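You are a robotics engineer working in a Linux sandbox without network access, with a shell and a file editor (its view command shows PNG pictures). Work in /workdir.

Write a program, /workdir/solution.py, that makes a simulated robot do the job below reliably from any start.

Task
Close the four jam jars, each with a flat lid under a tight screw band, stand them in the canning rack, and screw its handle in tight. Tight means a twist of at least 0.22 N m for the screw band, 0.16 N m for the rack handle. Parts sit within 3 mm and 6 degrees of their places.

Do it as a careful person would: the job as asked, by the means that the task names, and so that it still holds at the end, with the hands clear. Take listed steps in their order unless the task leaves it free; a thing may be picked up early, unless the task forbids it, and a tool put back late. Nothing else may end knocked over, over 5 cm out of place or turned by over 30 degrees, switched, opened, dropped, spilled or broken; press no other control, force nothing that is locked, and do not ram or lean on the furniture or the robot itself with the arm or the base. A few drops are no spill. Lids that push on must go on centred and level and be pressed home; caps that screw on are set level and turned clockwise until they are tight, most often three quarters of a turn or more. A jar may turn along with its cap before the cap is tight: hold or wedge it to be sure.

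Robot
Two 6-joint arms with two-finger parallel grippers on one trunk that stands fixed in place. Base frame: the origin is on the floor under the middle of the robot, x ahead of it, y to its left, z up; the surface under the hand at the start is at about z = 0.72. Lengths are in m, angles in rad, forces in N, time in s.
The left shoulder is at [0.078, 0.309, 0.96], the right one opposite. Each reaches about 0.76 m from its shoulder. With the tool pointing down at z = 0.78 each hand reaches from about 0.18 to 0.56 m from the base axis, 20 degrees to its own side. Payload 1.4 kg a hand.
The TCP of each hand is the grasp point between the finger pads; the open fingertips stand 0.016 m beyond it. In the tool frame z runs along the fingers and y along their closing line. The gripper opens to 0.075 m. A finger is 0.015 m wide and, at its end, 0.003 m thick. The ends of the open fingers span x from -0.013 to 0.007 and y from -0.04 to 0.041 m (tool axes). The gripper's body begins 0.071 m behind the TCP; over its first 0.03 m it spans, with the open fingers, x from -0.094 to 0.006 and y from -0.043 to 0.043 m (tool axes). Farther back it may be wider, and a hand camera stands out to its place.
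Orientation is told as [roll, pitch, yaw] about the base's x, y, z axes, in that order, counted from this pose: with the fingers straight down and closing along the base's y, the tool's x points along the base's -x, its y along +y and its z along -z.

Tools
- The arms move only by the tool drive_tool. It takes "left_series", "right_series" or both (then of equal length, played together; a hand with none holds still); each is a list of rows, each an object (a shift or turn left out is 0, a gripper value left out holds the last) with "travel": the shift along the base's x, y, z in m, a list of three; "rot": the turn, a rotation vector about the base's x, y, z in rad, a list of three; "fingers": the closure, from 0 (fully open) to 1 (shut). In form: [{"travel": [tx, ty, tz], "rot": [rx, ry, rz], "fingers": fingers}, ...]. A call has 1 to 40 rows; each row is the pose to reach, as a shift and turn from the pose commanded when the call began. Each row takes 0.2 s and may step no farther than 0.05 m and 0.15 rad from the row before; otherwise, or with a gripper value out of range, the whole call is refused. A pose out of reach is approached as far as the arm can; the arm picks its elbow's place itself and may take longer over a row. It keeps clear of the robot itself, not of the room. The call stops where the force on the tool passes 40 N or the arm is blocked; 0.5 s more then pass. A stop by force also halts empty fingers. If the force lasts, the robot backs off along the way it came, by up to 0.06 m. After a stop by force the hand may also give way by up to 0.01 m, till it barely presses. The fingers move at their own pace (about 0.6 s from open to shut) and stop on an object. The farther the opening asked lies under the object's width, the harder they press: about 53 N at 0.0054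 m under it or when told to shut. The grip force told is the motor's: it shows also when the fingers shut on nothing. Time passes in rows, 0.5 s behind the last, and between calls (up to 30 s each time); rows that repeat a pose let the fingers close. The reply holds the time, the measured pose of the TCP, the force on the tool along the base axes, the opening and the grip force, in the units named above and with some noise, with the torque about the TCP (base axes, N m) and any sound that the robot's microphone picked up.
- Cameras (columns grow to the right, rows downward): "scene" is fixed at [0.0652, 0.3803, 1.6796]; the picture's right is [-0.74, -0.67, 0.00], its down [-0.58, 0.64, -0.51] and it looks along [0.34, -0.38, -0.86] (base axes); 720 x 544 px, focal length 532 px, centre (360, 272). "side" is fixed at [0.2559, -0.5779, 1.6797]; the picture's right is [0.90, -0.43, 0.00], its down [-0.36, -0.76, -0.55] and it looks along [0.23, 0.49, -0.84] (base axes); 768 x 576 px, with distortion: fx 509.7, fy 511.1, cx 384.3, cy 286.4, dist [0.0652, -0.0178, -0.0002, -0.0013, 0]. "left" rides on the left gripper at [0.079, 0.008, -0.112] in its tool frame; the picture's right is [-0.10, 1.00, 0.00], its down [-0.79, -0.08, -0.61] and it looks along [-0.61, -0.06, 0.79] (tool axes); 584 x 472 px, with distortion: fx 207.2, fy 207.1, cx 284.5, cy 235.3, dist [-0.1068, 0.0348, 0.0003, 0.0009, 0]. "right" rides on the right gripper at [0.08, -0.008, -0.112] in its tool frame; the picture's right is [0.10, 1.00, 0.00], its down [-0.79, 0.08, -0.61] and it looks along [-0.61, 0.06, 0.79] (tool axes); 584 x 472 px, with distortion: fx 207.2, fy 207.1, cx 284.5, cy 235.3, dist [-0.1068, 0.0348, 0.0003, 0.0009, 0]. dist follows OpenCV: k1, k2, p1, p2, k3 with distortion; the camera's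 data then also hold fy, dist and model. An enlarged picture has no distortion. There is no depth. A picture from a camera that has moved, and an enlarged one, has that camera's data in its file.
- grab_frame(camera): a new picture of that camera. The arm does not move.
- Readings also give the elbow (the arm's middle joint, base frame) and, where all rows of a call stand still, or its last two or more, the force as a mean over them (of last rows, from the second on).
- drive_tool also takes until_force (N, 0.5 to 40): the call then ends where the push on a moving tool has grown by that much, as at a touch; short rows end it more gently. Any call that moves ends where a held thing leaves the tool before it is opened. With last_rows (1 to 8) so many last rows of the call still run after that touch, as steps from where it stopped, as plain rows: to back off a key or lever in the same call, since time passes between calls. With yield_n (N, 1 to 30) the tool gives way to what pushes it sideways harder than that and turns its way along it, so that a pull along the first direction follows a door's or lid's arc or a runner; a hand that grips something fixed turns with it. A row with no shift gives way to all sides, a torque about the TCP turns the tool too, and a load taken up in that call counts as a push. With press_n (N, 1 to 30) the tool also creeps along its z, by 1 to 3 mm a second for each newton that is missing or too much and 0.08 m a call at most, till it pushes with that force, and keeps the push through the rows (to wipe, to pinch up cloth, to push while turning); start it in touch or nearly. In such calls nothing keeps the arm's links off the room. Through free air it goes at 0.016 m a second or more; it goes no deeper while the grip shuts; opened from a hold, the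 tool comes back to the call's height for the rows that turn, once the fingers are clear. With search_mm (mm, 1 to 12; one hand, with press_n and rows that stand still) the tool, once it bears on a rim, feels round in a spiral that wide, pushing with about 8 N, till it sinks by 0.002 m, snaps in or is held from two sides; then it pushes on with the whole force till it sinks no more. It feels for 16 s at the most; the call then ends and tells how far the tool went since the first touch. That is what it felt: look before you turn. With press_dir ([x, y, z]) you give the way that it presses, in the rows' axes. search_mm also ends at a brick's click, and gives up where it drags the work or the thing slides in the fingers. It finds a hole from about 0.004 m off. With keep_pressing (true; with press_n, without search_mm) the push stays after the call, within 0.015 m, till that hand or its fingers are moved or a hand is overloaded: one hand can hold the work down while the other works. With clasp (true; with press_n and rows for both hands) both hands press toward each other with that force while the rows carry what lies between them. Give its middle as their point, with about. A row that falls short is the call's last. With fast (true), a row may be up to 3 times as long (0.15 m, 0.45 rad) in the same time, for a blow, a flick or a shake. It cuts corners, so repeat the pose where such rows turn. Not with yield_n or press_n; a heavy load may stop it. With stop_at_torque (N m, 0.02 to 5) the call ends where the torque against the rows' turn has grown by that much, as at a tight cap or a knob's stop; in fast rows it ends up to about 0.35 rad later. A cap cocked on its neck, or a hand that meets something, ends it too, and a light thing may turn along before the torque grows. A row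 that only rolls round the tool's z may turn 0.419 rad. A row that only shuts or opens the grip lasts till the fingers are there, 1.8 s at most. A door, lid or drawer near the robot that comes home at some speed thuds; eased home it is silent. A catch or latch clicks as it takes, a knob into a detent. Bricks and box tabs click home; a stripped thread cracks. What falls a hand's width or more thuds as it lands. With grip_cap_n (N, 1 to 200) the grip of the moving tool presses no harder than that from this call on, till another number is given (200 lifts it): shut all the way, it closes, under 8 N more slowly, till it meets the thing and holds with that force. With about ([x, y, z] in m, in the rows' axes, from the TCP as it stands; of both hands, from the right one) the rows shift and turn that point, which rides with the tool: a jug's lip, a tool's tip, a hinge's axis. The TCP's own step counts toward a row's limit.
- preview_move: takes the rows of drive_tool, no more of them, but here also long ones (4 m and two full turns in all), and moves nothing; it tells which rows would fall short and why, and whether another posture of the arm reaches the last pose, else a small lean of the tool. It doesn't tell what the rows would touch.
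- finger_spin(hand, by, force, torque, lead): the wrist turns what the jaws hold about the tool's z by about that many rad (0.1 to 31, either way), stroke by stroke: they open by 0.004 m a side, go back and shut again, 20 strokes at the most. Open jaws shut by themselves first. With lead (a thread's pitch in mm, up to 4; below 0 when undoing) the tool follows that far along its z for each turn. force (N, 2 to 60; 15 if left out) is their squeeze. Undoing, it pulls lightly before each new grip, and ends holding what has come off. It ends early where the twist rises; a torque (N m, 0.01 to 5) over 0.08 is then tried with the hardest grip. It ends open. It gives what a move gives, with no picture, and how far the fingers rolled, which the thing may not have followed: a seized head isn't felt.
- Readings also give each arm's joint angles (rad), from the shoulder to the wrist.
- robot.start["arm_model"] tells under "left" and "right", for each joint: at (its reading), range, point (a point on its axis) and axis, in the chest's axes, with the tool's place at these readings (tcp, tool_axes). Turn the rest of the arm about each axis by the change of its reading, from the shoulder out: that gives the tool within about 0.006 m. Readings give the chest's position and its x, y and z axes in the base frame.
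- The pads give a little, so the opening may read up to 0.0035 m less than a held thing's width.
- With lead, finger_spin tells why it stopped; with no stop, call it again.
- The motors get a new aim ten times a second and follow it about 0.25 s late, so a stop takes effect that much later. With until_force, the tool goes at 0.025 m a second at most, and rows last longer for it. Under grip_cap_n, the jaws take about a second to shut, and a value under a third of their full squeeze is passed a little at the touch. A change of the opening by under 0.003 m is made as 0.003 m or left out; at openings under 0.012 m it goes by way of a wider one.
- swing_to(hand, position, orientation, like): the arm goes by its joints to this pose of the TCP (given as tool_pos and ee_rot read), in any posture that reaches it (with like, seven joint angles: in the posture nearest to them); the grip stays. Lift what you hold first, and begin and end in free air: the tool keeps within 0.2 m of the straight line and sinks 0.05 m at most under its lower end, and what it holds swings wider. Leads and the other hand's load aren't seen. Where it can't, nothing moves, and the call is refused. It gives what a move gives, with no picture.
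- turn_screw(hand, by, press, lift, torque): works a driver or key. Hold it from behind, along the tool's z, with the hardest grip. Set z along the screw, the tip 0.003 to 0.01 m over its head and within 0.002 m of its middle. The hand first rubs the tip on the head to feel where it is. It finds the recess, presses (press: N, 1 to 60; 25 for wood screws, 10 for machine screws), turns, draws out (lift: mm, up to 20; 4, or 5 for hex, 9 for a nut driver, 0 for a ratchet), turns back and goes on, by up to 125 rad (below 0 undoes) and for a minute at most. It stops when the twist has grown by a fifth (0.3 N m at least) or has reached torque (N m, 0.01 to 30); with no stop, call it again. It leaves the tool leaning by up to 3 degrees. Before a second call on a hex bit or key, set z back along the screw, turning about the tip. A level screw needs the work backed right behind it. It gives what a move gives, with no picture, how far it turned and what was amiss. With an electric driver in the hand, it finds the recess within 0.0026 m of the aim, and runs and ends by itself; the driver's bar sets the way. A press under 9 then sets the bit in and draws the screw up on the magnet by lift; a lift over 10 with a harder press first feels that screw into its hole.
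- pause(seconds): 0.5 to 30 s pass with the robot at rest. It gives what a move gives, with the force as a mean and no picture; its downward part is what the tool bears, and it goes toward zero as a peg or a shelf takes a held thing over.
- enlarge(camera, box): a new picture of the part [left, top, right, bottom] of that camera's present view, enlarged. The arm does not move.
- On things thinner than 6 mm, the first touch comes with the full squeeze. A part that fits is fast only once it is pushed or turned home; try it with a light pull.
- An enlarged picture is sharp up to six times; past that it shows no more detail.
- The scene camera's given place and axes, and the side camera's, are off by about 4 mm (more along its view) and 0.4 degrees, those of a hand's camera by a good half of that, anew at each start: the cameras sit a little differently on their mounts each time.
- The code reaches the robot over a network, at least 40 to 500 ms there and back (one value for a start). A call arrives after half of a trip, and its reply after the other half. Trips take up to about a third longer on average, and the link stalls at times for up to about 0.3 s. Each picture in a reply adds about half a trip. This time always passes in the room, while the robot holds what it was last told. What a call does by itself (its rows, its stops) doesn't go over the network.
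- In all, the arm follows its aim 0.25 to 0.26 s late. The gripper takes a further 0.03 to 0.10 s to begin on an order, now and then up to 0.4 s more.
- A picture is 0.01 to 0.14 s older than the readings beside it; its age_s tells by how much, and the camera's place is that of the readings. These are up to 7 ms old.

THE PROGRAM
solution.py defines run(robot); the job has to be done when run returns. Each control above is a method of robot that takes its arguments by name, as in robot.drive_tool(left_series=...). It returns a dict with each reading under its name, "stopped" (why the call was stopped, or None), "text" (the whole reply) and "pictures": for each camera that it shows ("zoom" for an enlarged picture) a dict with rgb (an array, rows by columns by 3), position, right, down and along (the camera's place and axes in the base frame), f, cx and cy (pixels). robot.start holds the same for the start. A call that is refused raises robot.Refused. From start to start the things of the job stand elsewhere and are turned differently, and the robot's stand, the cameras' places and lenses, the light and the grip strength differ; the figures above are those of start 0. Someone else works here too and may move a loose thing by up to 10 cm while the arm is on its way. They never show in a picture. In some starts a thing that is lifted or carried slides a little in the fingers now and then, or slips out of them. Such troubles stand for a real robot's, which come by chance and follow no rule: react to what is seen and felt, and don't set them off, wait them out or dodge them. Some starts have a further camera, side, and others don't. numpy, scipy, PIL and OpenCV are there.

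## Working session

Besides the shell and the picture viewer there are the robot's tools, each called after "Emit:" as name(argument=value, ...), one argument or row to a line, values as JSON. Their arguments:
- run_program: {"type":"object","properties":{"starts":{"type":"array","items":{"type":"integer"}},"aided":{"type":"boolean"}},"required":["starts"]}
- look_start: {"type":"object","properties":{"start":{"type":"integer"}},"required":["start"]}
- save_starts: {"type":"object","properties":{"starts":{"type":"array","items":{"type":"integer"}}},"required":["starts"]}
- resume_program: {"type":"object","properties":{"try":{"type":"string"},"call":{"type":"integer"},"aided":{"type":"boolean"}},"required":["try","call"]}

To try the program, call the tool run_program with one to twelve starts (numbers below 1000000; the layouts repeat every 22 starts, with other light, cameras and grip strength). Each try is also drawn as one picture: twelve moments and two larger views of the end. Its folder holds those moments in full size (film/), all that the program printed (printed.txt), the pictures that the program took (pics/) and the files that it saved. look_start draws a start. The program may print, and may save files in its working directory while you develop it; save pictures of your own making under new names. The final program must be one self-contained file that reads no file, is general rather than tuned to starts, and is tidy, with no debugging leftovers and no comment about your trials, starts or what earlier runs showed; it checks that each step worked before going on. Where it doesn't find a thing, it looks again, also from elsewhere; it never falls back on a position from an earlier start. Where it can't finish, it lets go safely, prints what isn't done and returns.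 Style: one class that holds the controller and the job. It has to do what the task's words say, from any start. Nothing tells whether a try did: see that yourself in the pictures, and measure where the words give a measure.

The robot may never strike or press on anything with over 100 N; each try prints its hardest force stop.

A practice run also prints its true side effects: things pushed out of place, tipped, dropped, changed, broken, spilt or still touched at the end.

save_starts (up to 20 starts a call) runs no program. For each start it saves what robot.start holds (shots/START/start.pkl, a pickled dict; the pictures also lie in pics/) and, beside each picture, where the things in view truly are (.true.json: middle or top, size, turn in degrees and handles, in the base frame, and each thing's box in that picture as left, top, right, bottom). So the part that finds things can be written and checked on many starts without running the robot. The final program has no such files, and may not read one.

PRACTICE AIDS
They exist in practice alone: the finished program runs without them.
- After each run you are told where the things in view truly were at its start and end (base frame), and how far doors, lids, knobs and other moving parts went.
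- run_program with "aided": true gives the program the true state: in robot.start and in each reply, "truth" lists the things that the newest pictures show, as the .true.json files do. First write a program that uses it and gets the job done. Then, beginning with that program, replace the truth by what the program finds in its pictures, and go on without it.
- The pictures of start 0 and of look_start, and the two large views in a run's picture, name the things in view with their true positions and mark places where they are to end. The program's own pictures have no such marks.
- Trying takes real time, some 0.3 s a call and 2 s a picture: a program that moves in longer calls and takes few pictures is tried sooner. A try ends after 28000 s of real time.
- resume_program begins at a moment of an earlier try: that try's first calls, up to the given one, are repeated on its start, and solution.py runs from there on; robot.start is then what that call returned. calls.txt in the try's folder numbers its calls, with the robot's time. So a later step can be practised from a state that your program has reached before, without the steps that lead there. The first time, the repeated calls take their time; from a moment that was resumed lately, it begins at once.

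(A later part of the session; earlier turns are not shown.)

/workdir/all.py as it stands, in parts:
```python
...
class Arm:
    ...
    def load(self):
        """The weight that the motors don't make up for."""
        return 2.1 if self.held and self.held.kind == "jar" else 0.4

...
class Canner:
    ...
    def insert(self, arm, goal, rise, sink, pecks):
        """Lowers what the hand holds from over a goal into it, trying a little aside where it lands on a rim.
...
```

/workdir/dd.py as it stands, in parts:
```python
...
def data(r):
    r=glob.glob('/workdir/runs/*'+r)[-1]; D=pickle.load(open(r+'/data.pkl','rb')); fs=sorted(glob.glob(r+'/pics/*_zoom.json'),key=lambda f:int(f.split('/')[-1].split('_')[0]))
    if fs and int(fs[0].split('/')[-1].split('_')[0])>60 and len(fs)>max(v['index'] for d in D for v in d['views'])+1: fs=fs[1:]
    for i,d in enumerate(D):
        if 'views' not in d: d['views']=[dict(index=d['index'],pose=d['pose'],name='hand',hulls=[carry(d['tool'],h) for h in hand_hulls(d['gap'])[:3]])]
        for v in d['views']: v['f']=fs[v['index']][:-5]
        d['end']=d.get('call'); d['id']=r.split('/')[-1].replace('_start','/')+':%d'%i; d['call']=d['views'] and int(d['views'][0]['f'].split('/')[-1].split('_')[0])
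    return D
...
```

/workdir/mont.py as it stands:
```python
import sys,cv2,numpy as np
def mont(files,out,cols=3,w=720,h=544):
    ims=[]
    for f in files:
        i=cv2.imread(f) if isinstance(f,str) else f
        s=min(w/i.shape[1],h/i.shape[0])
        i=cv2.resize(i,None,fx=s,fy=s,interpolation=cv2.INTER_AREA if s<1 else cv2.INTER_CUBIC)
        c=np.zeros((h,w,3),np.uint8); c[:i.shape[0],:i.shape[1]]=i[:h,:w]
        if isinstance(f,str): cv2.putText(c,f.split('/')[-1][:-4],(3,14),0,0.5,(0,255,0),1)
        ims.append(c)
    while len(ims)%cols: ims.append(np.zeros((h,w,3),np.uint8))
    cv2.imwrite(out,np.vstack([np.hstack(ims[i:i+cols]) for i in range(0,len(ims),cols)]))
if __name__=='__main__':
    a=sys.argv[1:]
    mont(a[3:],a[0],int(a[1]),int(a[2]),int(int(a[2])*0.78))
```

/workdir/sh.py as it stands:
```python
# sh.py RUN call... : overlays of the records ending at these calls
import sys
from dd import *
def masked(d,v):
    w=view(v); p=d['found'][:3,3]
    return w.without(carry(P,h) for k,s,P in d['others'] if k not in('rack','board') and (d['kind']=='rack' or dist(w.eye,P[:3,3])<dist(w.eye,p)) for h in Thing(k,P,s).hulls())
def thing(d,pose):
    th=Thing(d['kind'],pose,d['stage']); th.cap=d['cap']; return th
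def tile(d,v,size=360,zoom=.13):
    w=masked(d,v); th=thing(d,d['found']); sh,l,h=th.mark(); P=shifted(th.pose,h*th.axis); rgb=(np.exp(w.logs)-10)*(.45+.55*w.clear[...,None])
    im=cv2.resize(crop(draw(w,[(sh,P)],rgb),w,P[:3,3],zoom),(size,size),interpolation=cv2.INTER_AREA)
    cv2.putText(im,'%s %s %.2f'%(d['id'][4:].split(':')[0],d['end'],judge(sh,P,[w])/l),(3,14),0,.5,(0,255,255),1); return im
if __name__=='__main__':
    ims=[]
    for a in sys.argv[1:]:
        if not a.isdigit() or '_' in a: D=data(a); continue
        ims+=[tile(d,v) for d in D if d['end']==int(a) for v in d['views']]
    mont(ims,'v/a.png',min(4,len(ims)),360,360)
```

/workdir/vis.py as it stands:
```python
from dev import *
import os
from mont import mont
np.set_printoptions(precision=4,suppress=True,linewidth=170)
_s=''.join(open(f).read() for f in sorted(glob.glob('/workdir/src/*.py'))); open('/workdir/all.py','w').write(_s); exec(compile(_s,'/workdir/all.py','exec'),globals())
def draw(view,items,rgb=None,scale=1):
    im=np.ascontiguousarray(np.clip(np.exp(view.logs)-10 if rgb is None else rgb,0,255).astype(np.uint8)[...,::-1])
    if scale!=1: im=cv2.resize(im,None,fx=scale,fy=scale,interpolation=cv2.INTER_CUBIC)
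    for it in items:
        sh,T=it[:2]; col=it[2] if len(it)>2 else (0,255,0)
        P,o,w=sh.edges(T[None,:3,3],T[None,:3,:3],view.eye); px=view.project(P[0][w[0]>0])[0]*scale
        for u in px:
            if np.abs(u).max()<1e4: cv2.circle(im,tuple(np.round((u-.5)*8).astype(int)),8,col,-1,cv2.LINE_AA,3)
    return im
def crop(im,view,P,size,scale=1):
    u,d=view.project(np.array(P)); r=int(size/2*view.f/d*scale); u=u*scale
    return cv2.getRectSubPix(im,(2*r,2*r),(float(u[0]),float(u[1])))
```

```bash
cd /workdir && cat src/j_job.py; cat ex/base.py; cat b.sh; cat ex/go.py
```

```text
    # ---- the job

    def worker(self, thing):
        """The arm that turns an upright thing best, and its longest stroke."""
        strokes = [(arm, self.strokes(arm, thing)[1]) for arm in self.arms]
        return max(strokes, key=lambda found: found[1] - 3 * dist(found[0].shoulder, thing.place))

    def side_for(self, jar):
        """The side to close a jar on: two go to each, as the lids do."""
        return 1 if sum(other.place[1] > jar.place[1] for other in self.parts("jar")) < 2 else -1

    def on_bench(self, jar):
        x, y, z = jar.place
        placed = z < 0.761 and 0.26 < x < 0.41 and (jar.stage > BARE or self.side_for(jar) * (y + 0.04) > 0.1)
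        return jar.upright and placed and self.worker(jar)[1] > 2.0

    def bench(self, jar):
        """Stands a jar where it can be worked on from above."""
        places, free = self.free_spots(jar)
        side = self.side_for(jar)
        aside = side * (places[:, 1] + 0.04)
        merit = np.minimum(free, 0.08) - 0.2 * np.abs(places[:, 0] - 0.32) - 0.08 * np.abs(aside - 0.26)
        goal = frame(places[np.argmax(merit - (aside < 0.115))] + (TABLE_Z + 0.033) * UP, np.eye(3))
        arm = self.fetch([jar], goal)
        if arm:
            self.put(arm, goal)

    def cover(self, jar):
        """Lays the next part on a jar: first a lid, then a band."""
        kind, seat = ("lid", LID_SEAT) if jar.stage == BARE else ("band", BAND_START)
        goal, parts = shifted(jar.pose, (seat + 0.0075) * UP), self.parts(kind)
        if not parts:
            raise Trouble(f"no {kind} is seen")
        part = min(parts, key=lambda part: dist(part.place, goal[:3, 3]))
        if part in self.obstacles() and dist(part.place, goal[:3, 3]) < 0.03:
            arm = self.worker(jar)[0]
            self.park(self.other(arm))
            self.stow(arm)
            self.square(arm, jar, part)
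        else:
            beside = [part for part in parts if (part.place[1] + 0.04) * (jar.place[1] + 0.04) > 0]
            in_hand = [part for part in parts if part not in self.obstacles()]
            arm = self.fetch(in_hand or (self.troubles < 2 and beside) or parts, goal, jar)
            if not arm:
                return
            if kind == "band":
                self.thread(arm, jar)
            else:
                self.hover(arm, shifted(self.bring(arm, goal, 0.0, jar), (0.0095 - arm.pinch.depth) * UP))
            part = self.release(arm, arm.pinch.width + 0.014)
        for squeezes in range(4):
            self.sight(part, arm)
            off = part.place - jar.place - seat * UP
            if dist(off[:2]) < 0.0018 and off[2] < 0.003 and between(part.axis, UP) < 0.08:
                self.things.remove(part)
                jar.stage, jar.cap = jar.stage + 1, seat
                return
            if dist(off[:2]) > 0.009 or squeezes == 3:
                raise Trouble(f"the {kind} doesn't sit on its jar")
            self.square(arm, jar, part)

    def thread(self, arm, jar):
        """Sets the band in the hand on a jar's thread: tilted, its low side catches the neck, then it is levelled."""
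        for _ in range(4):
            goal = shifted(self.bring(arm, shifted(jar.pose, (BAND_START + 0.0075) * UP), 0.002, jar), -0.0075 * UP)
            plans = []
            for way in unit((goal @ inverse(arm.grip))[:3, 0] * [1, 1, 0]) * [[1], [-1]]:
                level = shifted(goal, 0.0015 * UP - 0.0025 * way)
                tilted = turned(level, 0.26 * np.cross(UP, way), level[:3, 3] + 0.0263 * way - 0.007 * UP)
                ease = self.ease(arm, tilted @ inverse(arm.grip), arm.gap, self.obstacles(jar))
                plans.append((min(ease, 0.6), way, tilted, level))
            _, way, tilted, level = max(plans, key=first)
            start, grip = shifted(tilted, 0.006 * way + 0.012 * UP), arm.grip
            self.guide(arm, [start], 0.3)
            self.settle(arm, start @ inverse(grip), grip[:3, 3], (0.0012, 0.0012, 0.0012))
            home = shifted(goal, -0.001 * way - 0.002 * UP)
            self.guide(arm, [shifted(tilted, 0.006 * way), tilted, level, home], 0.1)
            self.check_grip(arm)
            band = arm.pose @ arm.grip
            if band[2, 3] < goal[2, 3] + 0.0013 and between(grip[:3, 2], arm.grip[:3, 2]) < 0.08:
                return self.guide(arm, [shifted(band, max(goal[2, 3] - band[2, 3], 0) * UP)], 0.1)
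            self.guide(arm, [shifted(band, 0.015 * UP)], 0.1)
        raise Trouble("the band doesn't go over the jar's neck")

    def square(self, arm, jar, part):
        """Centres a lid or a band by squeezing it together with the glass under it, which is as wide."""
        pinch = part.pinch._replace(height=0.012 if part.kind == "band" else 0.026, depth=0.012, tilt=0.3)
        hands = jar.pose @ grips(pinch).reshape(-1, 4, 4)
        ease = self.ease(arm, hands, OPEN, self.obstacles(jar, part))
        along = np.abs(hands[:, :2, 1] @ unit(part.place[:2] - jar.place[:2]))
        hand = hands[np.argmax(np.where(ease > 0, 0.3 * ease + along - 2 * hands[:, 2, 2], -np.inf))]
        self.travel(arm, shifted(hand, 0.05 * UP), OPEN)
        self.glide(arm, hand, 0.25)
        self.settle(arm, hand, (0, 0, 0), (0.0015, 0.0015, 0.0015))
        self.fingers(arm, 0, 7)
        closing = arm.pose[:3, 1] * [1, 1, 0]
        jar.pose = shifted(jar.pose, closing * (closing @ (arm.place - jar.place)))
        part.pose = shifted(part.pose, closing * (closing @ (arm.place - part.place)))
        self.fingers(arm, OPEN)
        self.glide(arm, shifted(hand, 0.05 * UP))

    def screw_on(self, jar):
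        """Runs the band down its thread, then tightens it while the other hand holds the glass."""
        arm = self.worker(jar)[0]
        self.stow(self.other(arm))
        for _ in range(9):
            stroke = self.regrip(arm, jar)
            if jar.screwed > BAND_TURN and jar.cap < BAND_SEAT + 0.004:
                return self.tighten(arm, jar)
            stroke = min(stroke, max(BAND_TURN - jar.screwed + 0.1, 1.0))
            self.turn(arm, jar.place, stroke, 11)
            jar.screwed += stroke
        raise Trouble("the band doesn't go down its thread")

    def tighten(self, arm, jar):
        """Lifts a jar by its band, takes the glass with the other hand and twists the two against each other."""
        spot, helper, back = jar.pose, self.other(arm), frame(-0.06 * UP, np.eye(3))
        hand, side = self.meeting(arm)
        self.travel(arm, hand)
        self.check_grip(arm)
        self.travel(helper, side @ back, OPEN)
        side = arm.pose @ inverse(hand) @ side
        try:
            self.glide(helper, side, 0.25)
            self.settle(helper, side, (0, 0, 0), (0.002, 0.002, 0.002))
            self.fingers(helper, 0)
            twist = self.strain(arm, BAND_TWIST) if abs(helper.gap - PINCH["jar"].width) < 0.004 else 0.0
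        finally:
            self.relax(arm)
            self.fingers(helper, OPEN)
            self.glide(helper, helper.pose @ back)
        self.park(helper)
        jar.tight = twist > 0.33
        if jar.tight:
            arm.grip, jar.cap = arm.grip @ frame((jar.cap - BAND_SEAT) * UP, np.eye(3)), BAND_SEAT
        else:
            jar.screwed = BAND_TURN - np.pi
        self.put(arm, spot)

    def rack_jar(self, jars):
        """Stands one of the jars in the farthest free ring."""
        seats = [self.rack.pose @ frame(ring + 0.033 * UP, np.eye(3)) for ring in RINGS]
        standing = [jar for jar in self.parts("jar") if jar not in jars]
        free = [seat for seat in seats if all(dist(seat[:3, 3], jar.place) > 0.03 for jar in standing)]
        goal = max(free, key=lambda seat: seat[0, 3])
        arm = self.fetch(jars, goal, self.rack)
        if arm:
            if not self.insert(arm, self.bring(arm, goal, 0.035, self.rack), 0.035, 0.009, 7):
                raise Trouble("the jar doesn't go into its ring")
            self.sight(self.release(arm), arm)

    def racked(self, jar):
        off = carry(self.rack.pose, RINGS + 0.033 * UP) - jar.place
        return jar.upright and np.linalg.norm(off / [0.02, 0.02, 0.008], axis=1).min() < 1

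    def mounted(self, handle):
        off = handle.place - self.rack.place - HANDLE_SEAT * UP
        centred_on_rack = dist(off / [0.012, 0.012, 0.012]) < 1 or handle.screwed > 2 * np.pi
        return handle in self.obstacles() and handle.upright and centred_on_rack

    def mount(self, handle):
        """Stands the handle on the rack's stud; the fingers open only once its foot is seen to be there."""
        seat = shifted(self.rack.pose, HANDLE_START * UP)
        arm = self.fetch([handle], seat, self.rack)
        if not arm:
            return
        self.stow(self.other(arm))
        for _ in range(4):
            goal = self.bring(arm, seat, 0.04)
            self.gauge(arm)
            if self.insert(arm, goal, 0.017, 0.0115, 4) and dist(self.gauge(arm)[:2], seat[:2, 3]) < 0.0055:
                self.release(arm).pose = seat
                return
        raise Trouble("the handle doesn't go onto its stud")

    def screw_in(self, handle):
        """Turns the handle down its thread, and on until it resists two short turns in a row."""
        arm = self.worker(handle)[0]
        for _ in range(24):
            stroke = self.regrip(arm, handle) - STEP
            stuck = self.turn(arm, handle.place, stroke, 12, 0.25)
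            handle.tight = stuck and all(self.turn(arm, handle.place, 0.09, 12) for _ in range(2))
            handle.screwed += stroke
            height = max(HANDLE_START - HANDLE_PITCH * handle.screwed / (2 * np.pi), HANDLE_SEAT)
            self.release(arm).pose = frame(np.r_[handle.place[:2], RACK_Z + height], np.eye(3))
            if handle.tight:
                return self.sight(handle, arm)
        raise Trouble("the handle doesn't get tight")

    def undone(self):
        """What is still to do, in words."""
        jars, handles = self.parts("jar"), self.parts("handle")
        closed, racked = sum(jar.tight for jar in jars), sum(self.racked(jar) for jar in jars)
        fast = any(handle.tight and self.mounted(handle) for handle in handles)
        return [words for words, left in ((f"{4 - closed} jars aren't closed tight", closed < 4),
                                          (f"{4 - racked} jars aren't in the rack", racked < 4),
                                          ("the handle isn't screwed in tight", not fast)) if left]

    def steps_left(self):
        """The steps that may be taken next, each with its thing, the most fitting first."""
        jars = sorted(self.parts("jar"), key=lambda jar: (not jar.upright, jar.place[0]))
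        open_jars = [jar for jar in jars if not jar.tight]
        ready = sorted(filter(self.on_bench, open_jars), key=lambda jar: -jar.stage)
        loose = [jar for jar in jars if not self.racked(jar)]
        if open_jars:
            held = [arm.held.kind for arm in self.arms if arm.held]
            return ([(self.cover, jar) for jar in ready if ("lid", "band", None)[jar.stage] in held]
                    + [(self.bench, jar) for jar in open_jars if jar not in ready]
                    + [(self.screw_on if jar.stage == BANDED else self.cover, jar) for jar in ready])
        if self.missing("jar"):
            raise Trouble("a jar isn't seen")
        if loose:
            return [(self.rack_jar, loose)]
        if self.missing("handle"):
            raise Trouble("the handle isn't seen")
        return [(self.screw_in if self.mounted(handle) else self.mount, handle) for handle in self.parts("handle")]

    def next_step(self):
        """Takes the first step that is within reach."""
        *steps, (last, thing) = self.steps_left()
        for step, other in steps:
            with suppress(OutOfReach):
                return step(other)
        return last(thing)

    def recover(self):
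        """Takes the hands clear after a step that failed; what is being carried stays in them."""
        for arm in self.arms:
            self.relax(arm)
            self.call("pause", seconds=0.5)
            if arm.held and abs(arm.gap - arm.pinch.width) > 0.004:
                arm.held.pose = arm.pose @ arm.grip
                self.lose(arm.held)
                arm.held = None
            if arm.held and dist(((arm.pose @ arm.grip)[:3, 3] - arm.held.place) / [0.025, 0.025, 0.008]) < 1:
                self.release(arm)
            elif arm.place[2] < 0.88:
                if not arm.held:
                    self.fingers(arm, OPEN if arm.gap > 0.02 else 0.05)
                self.rise(arm, 0.04)
        for arm in self.arms:
            self.park(arm)

    def work(self):
        """Does the job, and takes it up again after each step that fails; tells what is left undone."""
        steps = 0
        while self.troubles < 8 and steps < 150:
            try:
                self.recover()
                if not all(arm.ready for arm in self.arms):
                    self.prepare()
                self.survey()
                if not self.undone():
                    return []
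                while self.undone() and steps < 150:
                    steps += 1
                    self.next_step()
                    self.troubles, self.leeway = 0, LEEWAY
            except (Trouble, self.robot.Refused) as trouble:
                print("Trying again:", trouble)
                self.troubles += 1
                if isinstance(trouble, OutOfReach):
                    self.leeway = min(self.leeway + 0.001, 0.004)
                    for thing in trouble.things:
                        if not thing.tight:
                            self.lose(thing, doubt=True)
        self.let_go()
        return self.undone()

    def let_go(self):
        """Puts down what the hands still hold and takes them clear."""
        for arm in self.arms:
            for step in (self.stow, self.set_down, self.relax, partial(self.rise, height=0.04), self.park):
                try:
                    step(arm)
                except (Trouble, self.robot.Refused) as trouble:
                    print("While letting go:", trouble)


def run(robot):
    undone = Canner(robot).work()
    print("Not done: " + "; ".join(undone) if undone else "Done.")


import pickle, time, traceback
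_match = Thing.match
def _m(self, *a, **k):
    r = _match(self, *a, **k); Thing.last = max(getattr(Thing, 'last', 0), r[1]); Thing.latest = r[1]; return r
Thing.match = _m
def mm(v): return ' '.join('%.1f' % x for x in np.asarray(v)*1e3)
class X(Canner):
    """The real program, with a log of what it sees beside the truth."""
    def __init__(self, robot):
        self.log, self.data, self.shots, self.f, self.notes = [], [], [], open('log.txt', 'w'), []
        super().__init__(Counter(robot))
    off = np.zeros(3)
    def say(self, *a): print(self.robot.calls, *a, file=self.f, flush=True)
    def note(self, s): self.say('!!', s); self.notes.append('%d %s' % (self.robot.calls, s))
    def call(self, control, **a):
        r = super().call(control, **a); self.clock = r['clock']
        self.log.append((control, {k: v[-1] if 'series' in k else v for k, v in a.items()}, r['stopped'], r['text'], [(x.joints.copy(), x.pose, x.force, x.torque, x.gap, x.command) for x in self.arms], self.robot.calls))
        if r['stopped']: self.say('   stop', r['stopped'][:70])
        return r
    def look(self, source, place, size, bare=False):
        v = super().look(source, place, size, bare)
        if v: self.shots.append(dict(index=self.robot.zooms-1, call=self.robot.calls, pose=v.pose, name=getattr(source, 'name', source), hulls=[h for a in self.arms for h in a.hulls()[:3 if a is source else None]]))
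        return v
    def tr(self, kind, place):
        k = 'canning' if kind == 'rack' else kind; T = [t for t in self.robot.seen if 'size' in t and k in t['name'] and ('board' in t['name']) == (k == 'board')]
        return min(T, key=lambda t: dist(t['centre'], place)) if T else None
    def versus(self, th, pose):
        t = self.tr(th.kind, pose[:3, 3])
        if not t: return '?'
        d = pose[:3, 3]-t['centre']-self.off; s = 'err ' + mm(d[:2] if th.kind in ('rack', 'board') else d)
        if t['tilt'] or pose[2, 2] < .9995: s += ' tilt %.0f/%d' % (np.degrees(between(pose[:3, 2], UP)), t['tilt'])
        for k in ('lid', 'band')[:th.stage] if th.kind == 'jar' else ('jar',) if th.kind in ('lid', 'band') else ('rack',) if th.kind == 'handle' else ():
            o = self.tr(k, t['centre'])
            if o and dist(o['centre'], t['centre']) < .08: s += ' | %s %s' % (k, mm(np.subtract(o['centre'], t['centre']))) + ' t%d' % o['tilt']*(o['tilt'] > 0)
        return s
    def record(self, tag, th, arm, guess):
        others = [(o.kind, o.stage, self.pose_of(o)) for o in self.things if o is not th]
        self.data.append(dict(tag=tag, kind=th and th.kind, stage=th and th.stage, views=self.shots, tool=arm and arm.pose, gap=arm and arm.gap, held=arm and arm.held and (arm.held.kind, arm.grip), guess=guess, found=th and self.pose_of(th), cap=th and th.cap, others=others, T=self.robot.seen, call=self.robot.calls))
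    def fresh(self): self.shots, self.robot.seen, Thing.last = [], [], 0
    def sight(self, th, arm):
        self.fresh(); g = th.pose
        try: super().sight(th, arm)
        finally: self.record('sight', th, arm, g); self.say('   sight', th.kind, th.stage or '', '%.1f' % Thing.last, 'v%d' % len(self.shots), 'moved', mm(th.place-g[:3, 3]), 'cap %.1f' % (th.cap*1e3)*(th.stage == 2), self.versus(th, th.pose))
    def check_grip(self, arm):
        self.fresh(); g = arm.grip; th = arm.held
        try: super().check_grip(arm)
        finally: self.record('held', th, arm, arm.pose @ g); self.say('   grip', th.kind, th.stage or '', '%.1f' % Thing.last, 'slid', mm((arm.grip-g)[:3, 3]), '%.1fdeg' % np.degrees(between(g[:3, 2], arm.grip[:3, 2])), self.versus(th, arm.pose @ arm.grip))
    def survey(self):
        self.fresh(); t0 = time.process_time(); old = list(self.things); super().survey(); self.record('survey', None, None, None)
        self.say('survey', len(self.shots), 'views %ds' % (time.process_time()-t0), 'missing', [self.missing(k) for k in LOOSE])
        off = self.off[:2]
        for th in self.things:
            t = self.tr(th.kind, th.place)
            if th.kind != 'pedestal' and th.kind != 'board' and th not in old and len(old) > 3 or th.kind not in ('board', 'pedestal') and t and dist(t['centre'][:2]+off, th.place[:2]) > .008: self.say('   ', 'new' if th not in old else 'old', th.kind, th.stage or '', th.place.round(3), self.versus(th, self.pose_of(th)))
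    def prepare(self):
        self.fresh(); super().prepare(); self.say('prepared', self.versus(self.rack, self.rack.pose), [(len(a.sightings), a.calibrate().max().round(1)) for a in self.arms]); t = self.tr('rack', self.rack.place); self.off = (self.rack.place-t['centre'])*[1, 1, 0] if t else self.off
    def strain(self, arm, twist):
        P = arm.pose; T = super().strain(arm, twist); o = self.other(arm); ax = (arm.pose @ arm.grip)[:3, 2]
        self.say('   strain %.0fdeg %.2f %.2f' % (np.degrees(rotvec(arm.pose[:3, :3] @ P[:3, :3].T) @ ax), T, o.torque @ ax)); return T
    def lag(self, arm, q):
        r = Canner.lag(arm, q); self.lags.append('%.1f' % np.degrees(r)); return r
    def turn(self, arm, seat, by, *a):
        P = arm.pose; self.lags = []; r = super().turn(arm, seat, by, *a); self.say('   turn %.0f' % np.degrees(by), r, 'tilt %.0f' % np.degrees(between(P[:3, 2], -UP)), ' '.join(self.lags), 'T %.2f' % arm.torque[2]); return r
    def gauge(self, arm):
        self.fresh(); g = arm.grip; th = arm.held
        try: return super().gauge(arm)
        finally:
            self.record('gauge', th, arm, arm.pose @ g); H, R, P = self.tr('handle', arm.place), self.tr('rack', arm.place), arm.pose @ arm.grip
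            self.say('   gauge v%d' % len(self.shots), '%.1f' % getattr(Thing, 'latest', 0), 'foot', mm(carry(P, th.foot)-self.rack.place), 'moved', mm(carry(P, th.foot)-carry(arm.pose @ g, th.foot)), 'tilt %.1f/%s' % (np.degrees(between(P[:3, 2], UP)), H and H['tilt']), 'relerr', H and R and mm(P[:3, 3]-self.rack.place*[1, 1, 0]-H['centre']+np.multiply(R['centre'], [1, 1, 0])))
    def settle(self, arm, pose, point, within):
        n = self.robot.calls; r = super().settle(arm, pose, point, within); self.settles.append((self.robot.calls-n, r, within[0], arm.load))
        if self.robot.calls-n > 5 or r > .003: self.say('   settle', self.robot.calls-n, '%.1f' % (r*1e3), arm.place.round(2))
        return r
    settles = []
    def thread(self, arm, jar):
        n = self.robot.calls
        try: super().thread(arm, jar)
        finally: self.say('   thread %d calls' % (self.robot.calls-n), mm((arm.pose @ arm.grip)[:3, 3]-jar.place))
    def grasp(self, arm, th, hand):
        try: super().grasp(arm, th, hand)
        finally: self.say('   grasp', arm.name, th.kind, th.place.round(3), 'gap %.1f' % (arm.gap*1e3), 'lean %.0f' % np.degrees(between(hand[:3, 2], -UP)), 'to axis %.0f' % np.degrees(np.arctan2(*-(inverse(hand) @ th.pose)[[0, 2], 2])))
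    def insert(self, arm, goal, rise, sink, *a):
        n = len(self.log)
        try: return super().insert(arm, goal, rise, sink, *a)
        finally: self.say('   insert', mm([((e[4][self.arms.index(arm)][1] @ arm.grip)[2, 3]-goal[2, 3]) for e in self.log[n:]]))
    def next_step(self):
        self.checkpoint(); self.say('step', self.clock, [(j.stage+j.tight) for j in self.parts('jar')])
        try: super().next_step()
        except Trouble as e: self.note('%s @%s' % (str(e)[:50], '/'.join(f.name for f in traceback.extract_tb(e.__traceback__)[2:] if f.name not in ('move', 'glide'))[:60])); raise
    def save(self):
        pickle.dump(dict(log=self.log, settles=self.settles), open('state.pkl', 'wb')); pickle.dump(self.data, open('data.pkl', 'wb'))
    def checkpoint(self, name=None):
        pickle.dump(dict(calls=self.robot.calls, arms=[{**a.__dict__, 'pinch': a.pinch and tuple(a.pinch), 'held': a.held and self.things.index(a.held)} for a in self.arms], scene=self.scene, off=self.off,
            things=[t.__dict__ for t in self.things], cameras={k: {**c, 'rgb': np.zeros(c['rgb'].shape[:2]+(0,))} for k, c in self.cameras.items()}), open('ck_%s.pkl' % (name or '%04d' % self.robot.calls), 'wb'))
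    def restore(self, path):
        d = pickle.load(open(path, 'rb')); self.cameras = d['cameras']; self.off = d.get('off', self.off); self.scene = d['scene'] if 'scene' in d else d['fixed']['scene'] @ camera_pose(self.cameras['scene']); self.things = [Thing(None, None) for t in d['things']]; self.robot.calls = d['calls']; self.clock = 0
        for t, v in zip(self.things, d['things']):
            t.__dict__.update(v)
            if t.stage == 3: t.stage, t.tight, t.cap = BANDED, True, BAND_SEAT
        self.rack = self.parts('rack')[0]; self.arms = [Arm('left', 1), Arm('right', -1)]
        for a, v in zip(self.arms, d['arms']):
            a.__dict__.update(v); a.pinch = a.pinch and Pinch(*a.pinch); a.held = None if a.held is None else self.things[a.held]; a.ready = True
    def go(self):
        import io, contextlib
        try:
            with contextlib.redirect_stdout(io.StringIO()) as out: left = self.work()
            print('LEFT', left, 'calls', self.robot.calls, 'cpu %d' % time.process_time(), 'troubles', out.getvalue().count('\n'), '; '.join(n.split('@')[0] for n in self.notes[:6]))
        finally: self.save()

class Counter:
    def __init__(s, robot): s.r = robot; s.calls = s.zooms = 0; s.seen = []; s.start = robot.start if 'left' in robot.start.get('pictures', {}) else pickle.load(open('/workdir/shots/0/start.pkl', 'rb')); s.Refused = robot.Refused
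    def __getattr__(s, k):
        def f(**a):
            r = getattr(s.r, k)(**a); s.calls += 1; s.zooms += k == 'enlarge'
            if k == 'enlarge': s.seen = [t for t in s.seen if t not in r.get('truth', [])]+r.get('truth', [])
            return r
        return f
#!/bin/bash
cd /workdir; cat src/*.py ex/base.py ex/$1.py > solution.py; python3 -c "import solution"

def run(robot): X(robot).go()
```

```bash
cd /workdir && cp -r src src_c13 && ls runs | tail -14 && cat t84.py && for s in 181 187 197 180; do echo == $s; grep -nE 'gauge|insert|grasp . *.* handle|!!' runs/035_start$s/log.txt | tail -12 | cut -c1-200; ls runs/035_start$s | grep ck_ | tail -8 | tr '\n' ' '; done
```

```text
033_start174
034_start163
035_start177
035_start178
035_start180
035_start181
035_start183
035_start184
035_start187
035_start188
035_start189
035_start191
035_start193
035_start197
import sys
from vis import *
r=glob.glob('runs/*'+sys.argv[1])[0]; L=pickle.load(open(r+'/state.pkl','rb'))['log']; k='lr'.index(sys.argv[2]); a=Arm('x',1-2*k); P0=None
for c,arg,st,text,A,n in L:
    if int(sys.argv[3])<=n<=int(sys.argv[4]) and (('left','right')[k]+'_series' in arg or c!='drive_tool'):
        q,P,F,T,g,cmd=A[k]; P0=P if P0 is None else P0
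        print(n,c[:5],(1e3*(P[:3,3]-P0[:3,3])).round(1),'rot',np.degrees(rotvec(P[:3,:3]@P0[:3,:3].T)).round(1),'F',F,'T',T,'g%.1f'%(g*1e3),st or '')
== 181
121:414 !! stopped in row 5 (right hand): the held thing left @screw_on/tighten/travel
159:530 !! stopped in row 10 (right hand): the held thing lef @screw_on/tighten/travel
180:610    insert 31.2 30.3 33.4 34.6 34.8 34.8 34.9 24.1 -0.1
187:628    insert 34.2 35.8 23.1 1.9
195:653    insert 34.3 33.9 32.4 32.6 32.8 33.1 33.7 28.8 36.0 36.2 18.6 -0.8
202:673    insert 35.1 31.7 34.9 32.1 34.2 22.4 0.1
206:682    grasp right handle [ 0.43  -0.203  0.749] gap 31.1 lean 47 to axis -37
208:695    gauge v6 1.8 foot 0.7 -4.3 70.9 moved -0.2 -2.5 -4.2 tilt 1.4/1 relerr -0.2 0.2 -0.4
209:701    insert 9.7 18.0 18.9 16.9 -1.1 -1.7
210:709    gauge v4 1.6 foot 8.2 0.6 11.4 moved 9.6 2.2 0.7 tilt 5.1/0 relerr 3.6 0.5 -0.1
212:720    gauge v4 0.5 foot -23.8 -26.3 18.9 moved 0.0 0.0 0.0 tilt 9.3/2 relerr -20.2 -18.4 2.9
213:720 !! the rack isn't where it was @mount/gauge/gauge
ck_0487.pkl ck_0545.pkl ck_0562.pkl ck_0591.pkl ck_0613.pkl ck_0631.pkl ck_0656.pkl ck_0676.pkl == 187
198:758    gauge v8 1.8 foot -2.4 -2.5 9.7 moved 0.5 -0.4 1.1 tilt 0.8/9 relerr 3.7 -4.7 -2.3
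201:762 !! the handle isn't where it was @screw_in/regrip/take
204:798 !! the handle isn't seen @steps_left
207:830 !! the handle isn't seen @steps_left
210:861 !! the handle isn't seen @steps_left
216:887    grasp left handle [ 0.558 -0.097  0.772] gap 44.0 lean 42 to axis 38
217:887 !! the hand doesn't get to the handle @mount/fetch/take/grasp/grasp
223:913    grasp right handle [ 0.521 -0.108  0.786] gap 0.0 lean 26 to axis 23
224:913 !! the fingers missed the handle @mount/fetch/take/grasp/grasp
229:935    grasp left handle [ 0.566 -0.094  0.772] gap 0.0 lean 39 to axis 37
230:935 !! the fingers missed the handle @mount/fetch/take/grasp/grasp
233:970 !! the handle isn't seen @steps_left
ck_0760.pkl ck_0798.pkl ck_0830.pkl ck_0861.pkl ck_0871.pkl ck_0902.pkl ck_0926.pkl ck_0970.pkl == 197
209:805    gauge v8 2.3 foot 7.6 -20.3 74.9 moved 10.7 -17.3 2.4 tilt 11.5/11 relerr -0.2 -0.5 -0.3
210:812    insert 13.5 15.6 13.3 15.4 16.7 0.3 -2.2
211:823    gauge v8 1.5 foot 0.1 -0.4 11.2 moved 1.6 -0.5 1.4 tilt 0.4/0 relerr 0.1 -0.1 1.1
214:831    grasp right handle [ 0.44  -0.133  0.789] gap 30.7 lean 0 to axis -0
217:853    grasp right handle [ 0.44  -0.132  0.787] gap 30.7 lean 0 to axis 0
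220:876    grasp right handle [ 0.439 -0.133  0.787] gap 30.7 lean 0 to axis 0
223:898    grasp right handle [ 0.439 -0.133  0.786] gap 30.7 lean 0 to axis 0
226:922    grasp right handle [ 0.439 -0.134  0.786] gap 30.7 lean 0 to axis 0
229:945    grasp right handle [ 0.439 -0.134  0.785] gap 30.7 lean 0 to axis 0
232:968    grasp right handle [ 0.439 -0.133  0.784] gap 30.7 lean 0 to axis -0
235:992    grasp right handle [ 0.439 -0.134  0.783] gap 30.7 lean 0 to axis -0
238:1015    grasp right handle [ 0.438 -0.133  0.783] gap 31.1 lean 0 to axis -0
ck_0489.pkl ck_0548.pkl ck_0575.pkl ck_0594.pkl ck_0611.pkl ck_0629.pkl ck_0765.pkl ck_0825.pkl == 180
220:797    gauge v7 2.2 foot -2.8 0.4 71.7 moved 0.9 -0.1 -0.5 tilt 1.1/1 relerr -1.6 -0.6 -2.4
221:804    insert 14.6 17.3 14.5 14.8 16.0 -0.6 -0.5
222:816    gauge v8 1.7 foot 0.1 -0.2 11.4 moved 0.7 -0.3 0.1 tilt 0.2/0 relerr 0.2 -0.4 -0.7
225:824    grasp right handle [ 0.411 -0.06   0.787] gap 30.7 lean 8 to axis 8
228:846    grasp right handle [ 0.411 -0.06   0.787] gap 30.7 lean 8 to axis 8
231:869    grasp right handle [ 0.411 -0.06   0.787] gap 30.7 lean 8 to axis 7
234:892    grasp right handle [ 0.412 -0.06   0.786] gap 30.7 lean 7 to axis 7
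237:914    grasp right handle [ 0.412 -0.06   0.786] gap 30.7 lean 8 to axis 8
240:937    grasp right handle [ 0.412 -0.06   0.786] gap 30.7 lean 7 to axis 7
243:960    grasp right handle [ 0.412 -0.06   0.785] gap 30.7 lean 7 to axis 8
246:982    grasp right handle [ 0.412 -0.061  0.785] gap 30.7 lean 8 to axis 8
249:1004    grasp right handle [ 0.412 -0.061  0.784] gap 30.7 lean 7 to axis 8
ck_0608.pkl ck_0626.pkl ck_0646.pkl ck_0671.pkl ck_0691.pkl ck_0739.pkl ck_0784.pkl ck_0818.pkl 
```

```bash
cd /workdir && for s in 187 197 180 188 193; do echo == $s; grep -nE 'gauge|insert|grasp .* handle|!!|^[0-9]+ step' runs/035_start$s/log.txt | awk '/handle|gauge/{f=1} f' | head -11 | cut -c1-170; done; python3 t84.py 035_start181 r 699 712;  python3 t84.py 035_start197 r 640 662
```

```text
== 187
179:601    grasp right handle [ 0.622 -0.49   0.749] gap 30.8 lean 35 to axis -45
181:614    gauge v6 2.2 foot -2.1 -5.4 68.1 moved -0.6 -1.8 -5.5 tilt 0.9/4 relerr 1.1 -1.6 -1.9
185:651    insert 16.6 18.6 15.5 15.4 14.8 16.5 16.0 14.1 16.7 8.0 12.2 16.1 17.0 19.0 19.4 16.7 17.0 15.6 7.4 12.7 14.8 20.3 15.2 15.6 14.7 14.7 19.0 17.8 16.6 7.5 14.0 
187:661    gauge v4 2.4 foot -1.7 1.5 74.9 moved -0.5 -1.3 1.1 tilt 1.4/5 relerr 1.4 -1.1 0.8
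189:687    insert 17.8 15.7 16.1 15.3 15.6 17.9 17.8 15.8 6.9 13.5 17.1 7.2 13.0 17.2 20.3 18.3 15.4 15.4 17.3 6.9 13.5 17.1 17.2 16.5 7.6 10.9
191:697    gauge v4 2.4 foot -0.1 2.2 77.3 moved -2.2 1.8 -0.1 tilt 0.6/4 relerr 2.1 -0.3 1.2
194:729    insert 18.1 15.8 16.6 15.0 15.0 16.2 17.3 6.9 13.5 18.1 18.3 16.6 17.8 6.7 12.6 17.8 17.8 17.8 16.4 16.3 16.9 6.9 11.9 16.9 18.0 17.0 16.8 16.8 15.2 15.8 6.9 1
196:739    gauge v4 2.3 foot 2.1 -10.3 76.0 moved 2.0 -6.9 1.1 tilt 5.9/3 relerr 2.1 -4.5 0.7
197:746    insert 16.8 16.7 17.6 15.9 17.9 0.2 -2.7
198:758    gauge v8 1.8 foot -2.4 -2.5 9.7 moved 0.5 -0.4 1.1 tilt 0.8/9 relerr 3.7 -4.7 -2.3
199:760 step 1824.2 [3, 3, 3, 3]
== 197
183:638    grasp right handle [ 0.567 -0.48   0.749] gap 31.1 lean 36 to axis -45
185:652    gauge v8 1.7 foot -2.6 -6.0 71.0 moved 1.0 -6.3 1.4 tilt 3.8/4 relerr 0.3 0.4 -1.4
186:656    insert 16.0 16.0 1.4 -1.6
187:667    gauge v8 1.8 foot 1.4 7.9 11.5 moved 1.3 8.3 0.9 tilt 5.0/0 relerr 0.8 3.5 0.0
189:681    gauge v8 1.7 foot -1.2 -4.0 66.6 moved 2.6 -4.2 1.5 tilt 3.9/4 relerr 0.5 0.1 0.2
191:695    insert 15.8 15.3 16.4 6.9 13.8 16.8 15.2 15.5 17.3 16.4 16.7 16.7 3.0 -1.0
192:707    gauge v8 1.6 foot -4.4 12.9 10.4 moved -4.6 12.7 -0.2 tilt 9.0/0 relerr -1.8 5.4 -1.5
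194:721    gauge v8 1.9 foot 6.1 -9.2 77.0 moved 8.2 -8.6 4.0 tilt 8.0/8 relerr -0.2 0.5 0.2
196:733    insert 16.0 15.4 16.0 14.8 16.1 16.8 19.4 16.6 18.1 17.9 -1.0 -1.1
197:744    gauge v8 1.5 foot 1.6 10.5 10.2 moved 2.4 10.2 -0.8 tilt 6.9/0 relerr 1.1 4.4 -1.4
199:758    gauge v6 0.6 foot 13.3 -14.5 70.4 moved 0.0 0.0 0.0 tilt 15.1/7 relerr -1.1 -22.1 -10.7
== 180
195:683    grasp right handle [ 0.628 -0.439  0.751] gap 30.7 lean 51 to axis 137
198:691 step 1829.7 [3, 3, 3, 3]
200:697    grasp left handle [0.29  0.14  0.734] gap 31.0 lean 23 to axis 60
202:710    gauge v7 2.2 foot -2.4 2.1 71.1 moved 0.4 -0.4 0.0 tilt 1.6/2 relerr -0.5 -0.1 -0.6
204:720    insert 14.6 14.9 17.7 14.8 15.5 15.5 15.6 15.8 0.4 -0.4
205:731    gauge v7 0.9 foot -0.5 -0.1 11.6 moved 0.0 0.0 0.0 tilt 0.2/0 relerr -0.3 0.0 -0.0
206:731 !! the handle isn't seen in the hand @mount/gauge/gauge
209:739 step 1943.7 [3, 3, 3, 3]
211:752    gauge v7 2.4 foot -4.7 -0.1 70.5 moved 0.3 -0.7 -0.7 tilt 1.8/2 relerr 0.0 0.3 -2.6
213:764    insert 14.2 14.5 13.0 12.7 15.7 15.8 17.1 16.2 16.4 17.0 -0.6 -1.0
214:776    gauge v8 1.2 foot -1.5 0.2 11.1 moved 0.0 0.0 0.0 tilt 0.3/0 relerr -1.2 0.2 -1.0
== 188
184:652    grasp right handle [ 0.471 -0.525  0.75 ] gap 31.0 lean 11 to axis 97
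187:659 step 1656.2 [3, 3, 3, 3]
189:664    grasp right handle [ 0.287 -0.301  0.733] gap 30.7 lean 18 to axis 68
191:677    gauge v7 1.9 foot -1.6 0.5 73.3 moved 0.8 0.5 -0.3 tilt 0.5/1 relerr -0.0 -1.6 -2.5
192:685    insert 13.5 13.4 16.1 16.7 15.3 15.5 -0.4 -0.4
193:696    gauge v7 1.4 foot -22.7 -9.0 18.1 moved -22.4 -9.2 6.5 tilt 17.8/0 relerr -8.5 -2.5 3.9
195:705    gauge v3 1.0 foot 1.4 -7.2 22.5 moved 0.0 0.0 0.0 tilt 14.4/8 relerr -8.0 -7.7 -2.9
196:705 !! the rack isn't where it was @mount/gauge/gauge
== 193
194:646    grasp right handle [ 0.542 -0.421  0.748] gap 30.7 lean 18 to axis 105
197:653 step 1850.0 [3, 3, 3, 3]
199:658    grasp right handle [ 0.326 -0.001  0.734] gap 30.7 lean 14 to axis 68
201:672    gauge v7 1.9 foot -7.0 -0.6 72.1 moved -2.2 -4.2 2.3 tilt 4.5/4 relerr -1.2 -0.8 -3.5
202:681    insert 13.6 15.0 16.2 7.1 14.7 13.8 17.0 0.5 -1.6
203:692    gauge v7 0.8 foot 0.4 0.3 10.5 moved 0.0 0.0 0.0 tilt 0.1/0 relerr 0.5 0.3 -0.9
204:692 !! the handle isn't seen in the hand @mount/gauge/gauge
699 drive [0. 0. 0.] rot [0. 0. 0.] F [ 0.6  1.9 -0.5] T [-0.02  0.    0.02] g31.1 
700 drive [ -1.   -0.5 -18. ] rot [-0.5  0.3  0.3] F [1.9 1.2 1.3] T [-0.02  0.07  0.14] g30.7 
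701 drive [ -1.2  -0.7 -18.6] rot [-0.7  0.3  0.5] F [-0.5 -0.6 -1.8] T [-0.13 -0.1   0.07] g30.7 
709 swing [ -1.3  -0.7 -18.1] rot [-0.7  0.4  0.5] F [-1.5 -1.2 -1. ] T [-0.19 -0.02  0.04] g30.7 
710 drive [-74.8 -36.    4.5] rot [  57.6   -6.6 -123.8] F [-5.2 -3.5 -9.8] T [-0.24  0.26  0.05] g30.7 
711 drive [-11.  -19.4  -9.7] rot [ -5.8  13.6 119.4] F [ 2.5  2.2 -7.8] T [-0.39 -0.32 -0.05] g30.7 
640 drive [0. 0. 0.] rot [0. 0. 0.] F [-1.4  0.5  0.1] T [-0.02 -0.01  0.01] g31.1 
653 drive [  1.2   1.4 -43.4] rot [3.3 0.5 0. ] F [ 0.   0.3 -0.1] T [ 0.    0.02 -0.02] g31.1 
654 drive [  2.7   1.1 -43.5] rot [3.4 0.3 0.1] F [-0.2  0.9 -1.2] T [0.   0.07 0.01] g31.1 
655 drive [  1.7   0.7 -58.1] rot [ 3.5 -0.1  0.1] F [-1.4  0.7 -0.3] T [-0.03  0.03  0.  ] g31.1 
656 drive [  2.1  -0.2 -61.1] rot [3.4 0.  0.2] F [-3.5  0.   1.2] T [-0.16 -0.08 -0.07] g31.1 
```

```bash
cd /workdir && cat t81.py | head -40; cat mock.py | head -80; python3 - <<'E'
import pickle,sys
sys.path.insert(0,'.')
from vis import *
D=pickle.load(open('runs/035_start187/data.pkl','rb'))
for d in D:
    if d['tag']=='gauge':
        print(d['call'],[(v['name'],v['call'],v['pose'][:3,3].round(2).tolist()) for v in d['views']], 'tool',d['tool'][:3,3].round(3),d['tool'][:3,2].round(2),d['tool'][:3,0].round(2))
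E
grep -n 'step' runs/035_start187/log.txt | tail -12
```

```text
# gauge offline: perturbed guesses
from sh import *
import sys
G=[]
for r in sorted(glob.glob('runs/03[23]_*')):
    for d in data(r[5:]):
        if d['tag']!='gauge' or len(d['views'])<5: continue
        rackP=[P for k,s,P in d['others'] if k=='rack'][0]; V=[]; vs=d['views']; i=0
        while i<len(vs):
            v=vs[i]; i+=1
            rk=Thing('rack',rackP); w=view(v).without([carry(P,h) for k,s,P in d['others'] if k in LOOSE for h in Thing(k,P,s).hulls()]+[carry(d['guess'],h) for h in Thing('handle',d['guess']).hulls()])
            if i<len(vs) and vs[i]['name']==v['name'] and dist(vs[i]['pose'][:3,3],v['pose'][:3,3])<.002:
                ok=rk.locate([w]); t=masked(d,vs[i]); i+=1
                if ok: t.pose=rackP@inverse(rk.pose)@t.pose; t.logs=t.logs.astype(np.float32); V.append((t.pose,vs[i-1]))
        H=near(d,'handle',d['guess'][:3,3]); R=near(d,'canning',rackP[:3,3])
        G.append(dict(d=d,V=V,true=np.array(H['centre'])+(rackP[:3,3]-R['centre'])*[1,1,0],tilt=H['tilt']))
pickle.dump(G,open('gauge.pkl','wb')); print(len(G),[len(g['V']) for g in G])
# kinematic stand-in for the robot: catches crashes and refused calls; no pictures
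import sys,numpy as np,importlib,dev
import solution as S
class Refused(Exception): pass
class Mock:
    Refused=Refused; mock=True
    def __init__(s,n):
        s.start=dev.start(n); s.T={}
        for k in (n,n%22,n%22+22):
            if k<40:
                for t in dev.truth(k):
                    if not any(o['name']==t['name'] and S.dist(o['centre'],t['centre'])<.02 for o in s.T.values()): s.T[len(s.T)]=t
        s.arm={h:S.Arm(h,d) for h,d in(('left',1),('right',-1))}; s.P={}; s.gap={}; s.held={}; s.clock=0; s.n=0
        for h,a in s.arm.items(): a.read(s.start); s.P[h]=a.forward(a.joints); s.gap[h]=.075
    def bend(s,h):
        f=sys._getframe(2)
        while f and 'bends' not in f.f_locals: f=f.f_back
        return f.f_locals['bends'][-1] if f else s.b.get(h,0)
    b={}
    def true(s,h): a=s.arm[h]; return a.pose_at(a.backward(s.P[h]))
    def reply(s,stopped=None):
        r=dict(stopped=stopped,text='',clock=s.clock,pictures={}); s.n+=1
        for h,P in s.P.items():
            r.update({h+'_joint angles':np.insert(S.Arm(h,1 if h=='left' else -1).backward(P),2,0),h+'_tool_pos':P[:3,3],h+'_ee_rot':S.Rotation.from_matrix(P[:3,:3]@S.DOWN).as_euler('xyz'),h+'_finger_gap':s.gap[h],h+'_ft_force':[0.,0,0],h+'_ft_torque':[0.,0,0],h+'_gripper_force':0})
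        return r
    def drive_tool(s,left_series=None,right_series=None,**o):
        for h,rows in(('left',left_series),('right',right_series)):
            if not rows: continue
            assert 1<=len(rows)<=40; P0=s.P[h]; prev=P0; a=s.arm[h]; q=a.backward(P0); s.cmd=getattr(s,'cmd',{}); C0=s.cmd.get(h,P0); prev=C0
            for r in rows:
                C=S.frame(C0[:3,3]+r.get('travel',0),S.rot(r.get('rot',[0.,0,0]))@C0[:3,:3])
                if S.dist(C[:3,3],prev[:3,3])>.05 or S.dist(S.rotvec(C[:3,:3]@prev[:3,:3].T))>.15: raise Refused('step')
                prev=C; c=a.backward(C)
                if a.room(c)<0: print('OUT OF REACH',c.round(2))
                c=c-s.bend(h); q=np.clip(q,c-S.JOINT_DRAG,c+S.JOINT_DRAG); s.P[h]=a.forward(q); s.clock+=.2
                if 'fingers' in r: s.gap[h]=.075*(1-r['fingers']) or s.width
            s.b={**s.b,h:(lambda: s.bend(h))()}; s.cmd[h]=C; s.clock+=.5
        return s.reply()
    def swing_to(s,hand,position,orientation,like):
        s.cmd=getattr(s,'cmd',{}); C=S.frame(position,S.Rotation.from_euler('xyz',orientation).as_matrix()@S.DOWN); assert S.dist(C[:3,3],s.P[hand][:3,3])<.03; s.cmd[hand]=C; return s.reply()
    def pause(s,seconds): return s.reply()
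    def grab_frame(s,camera): return dict(s.reply(),truth=[dict(t,centre=list(t['centre'])) for t in s.T.values()])
    def enlarge(s,camera,box):
        p=dict(s.start['pictures'][camera]); return dict(pictures={'zoom':p})
from solution import *
class M(Canner):
    def T(s): return s.robot.grab_frame('scene')['truth']
    def conv(s,t):
        k='board' if 'board' in t['name'] else 'rack' if 'canning' in t['name'] else [k for k in LOOSE if k in t['name']][0]
        p=np.array(t['centre'],float); y=np.radians(t['yaw'])
        if k=='board': p[2]=.728; y+=np.pi/2
        if k=='rack': p[2]=RACK_Z
        for (x0,y0),b in {(.708,-.469):185,(.575,-.563):220,(.714,.245):5,(.757,-.403):-2,(.631,-.427):43,(.543,-.515):-78,(.732,.141):8,(.613,-.533):-95,(.536,-.419):-25,(.72,-.319):0,(.767,-.405):-2}.items():
            if dist(p[:2],(x0,y0))<.004: y=np.radians(b+90)
        p[0]+=s.DX
        return Thing(k,frame(p,rot(y*UP) if t['tilt']<2 else rot(np.radians(t['tilt'])*heading(np.float64(y)))))
    def prepare(s):
        s.things=[s.conv(t) for t in s.T()]; s.rack=s.parts('rack')[0]
        for t in s.things:
            if t.kind in LOOSE and t.axis[2]<.999 and (t.kind=='band' or s.edge):
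                b=min(s.parts('board'),key=lambda b:dist(b.place,t.place)); d=unit((t.place-b.place)*[1,1,0]); t.pose=frame(t.place,rot(between(t.axis,UP)*np.cross(UP,d)))
        for a in s.arms: a.ready=True
    edge=False; DX=float(__import__("os").environ.get("DX",0))
    def survey(s):
        for l in s.parts('lid')*(not s.parts('pedestal')): s.things.append(Thing('pedestal',l.pose))
        for b in s.parts('board'): s.glance(min(s.arms,key=lambda a:dist(a.shoulder,b.place)),b.place)
    def look(s,*a,**k): pass
    def sight(s,th,arm):
        if th.kind in('lid','band'):
            for j in s.parts('jar'):
                if dist(j.place[:2],th.place[:2])<.01 and th.place[2]>.78: th.pose=frame(j.place+(.033 if th.kind=='lid' else .036)*UP,np.eye(3))
        if th.screwed>BAND_TURN: th.cap=BAND_SEAT
    def check_grip(s,arm): pass
    def strain(s,*a): super().strain(*a); return 1
    def gauge(s,arm):
        L=Thing.locate; F=Thing.around; Thing.locate=lambda *a: True; Thing.around=lambda t,p,*a:(p,2); s.look_at=lambda *a: type('V',(),dict(pose=np.eye(4)))(); t=s.travel; s.eyes=[]
        foot=carry(arm.pose@arm.grip,arm.held.foot)
        s.travel=lambda a,p,*k:(s.eyes.append((p@a.eye)[:3,3]-foot),t(a,p,*k))
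        r=super().gauge(arm); s.travel=t; Thing.locate=L; Thing.around=F
        def gaps(e): R=foot+np.linspace(.1,1,19)[:,None]*e; return '%.0f/%.0f'%(1e3*arm.distance(R).min(),1e3*min(j.distance(R+.015*UP).min() for j in s.parts('jar')))
614 [(None, 605, [0.95, -0.65, 1.5]), (None, 606, [0.95, -0.65, 1.5]), ('right', 607, [0.5, -0.06, 1.02]), ('right', 608, [0.5, -0.06, 1.02]), ('left', 612, [0.46, 0.18, 0.96]), ('left', 613, [0.46, 0.18, 0.96])] tool [ 0.508 -0.079  0.889] [ 0.49 -0.5  -0.72] [ 0.51 -0.5   0.7 ]
661 [(None, 654, [0.95, -0.65, 1.5]), (None, 655, [0.95, -0.65, 1.5]), ('right', 656, [0.5, -0.06, 1.03]), ('right', 657, [0.5, -0.06, 1.03])] tool [ 0.51  -0.074  0.897] [ 0.49 -0.49 -0.72] [ 0.51 -0.51  0.69]
697 [(None, 690, [0.95, -0.65, 1.5]), (None, 691, [0.95, -0.65, 1.5]), ('right', 692, [0.5, -0.05, 1.03]), ('right', 693, [0.5, -0.05, 1.03])] tool [ 0.51  -0.074  0.899] [ 0.5  -0.5  -0.71] [ 0.5  -0.5   0.71]
739 [(None, 732, [0.95, -0.65, 1.5]), (None, 733, [0.95, -0.65, 1.5]), ('right', 734, [0.5, -0.05, 1.03]), ('right', 735, [0.5, -0.05, 1.03])] tool [ 0.509 -0.076  0.898] [ 0.5  -0.51 -0.7 ] [ 0.5  -0.49  0.71]
758 [(None, 747, [0.95, -0.65, 1.5]), (None, 748, [0.95, -0.65, 1.5]), ('right', 749, [0.5, -0.07, 0.97]), ('right', 750, [0.5, -0.07, 0.97]), ('left', 753, [0.58, 0.11, 1.04]), ('left', 754, [0.58, 0.11, 1.04]), ('left', 756, [0.46, 0.2, 0.97]), ('left', 757, [0.46, 0.2, 0.97])] tool [ 0.508 -0.077  0.831] [ 0.46 -0.45 -0.76] [ 0.53 -0.55  0.64]
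199:760 step 1824.2 [3, 3, 3, 3]
203:798 step 1926.5 [3, 3, 3, 3]
204:798 !! the handle isn't seen @steps_left
206:830 step 2021.8 [3, 3, 3, 3]
207:830 !! the handle isn't seen @steps_left
209:861 step 2125.5 [3, 3, 3, 3]
210:861 !! the handle isn't seen @steps_left
213:871 step 2151.3 [3, 3, 3, 3]
220:902 step 2233.4 [3, 3, 3, 3]
227:926 step 2286.4 [3, 3, 3, 3]
232:970 step 2412.4 [3, 3, 3, 3]
233:970 !! the handle isn't seen @steps_left
```

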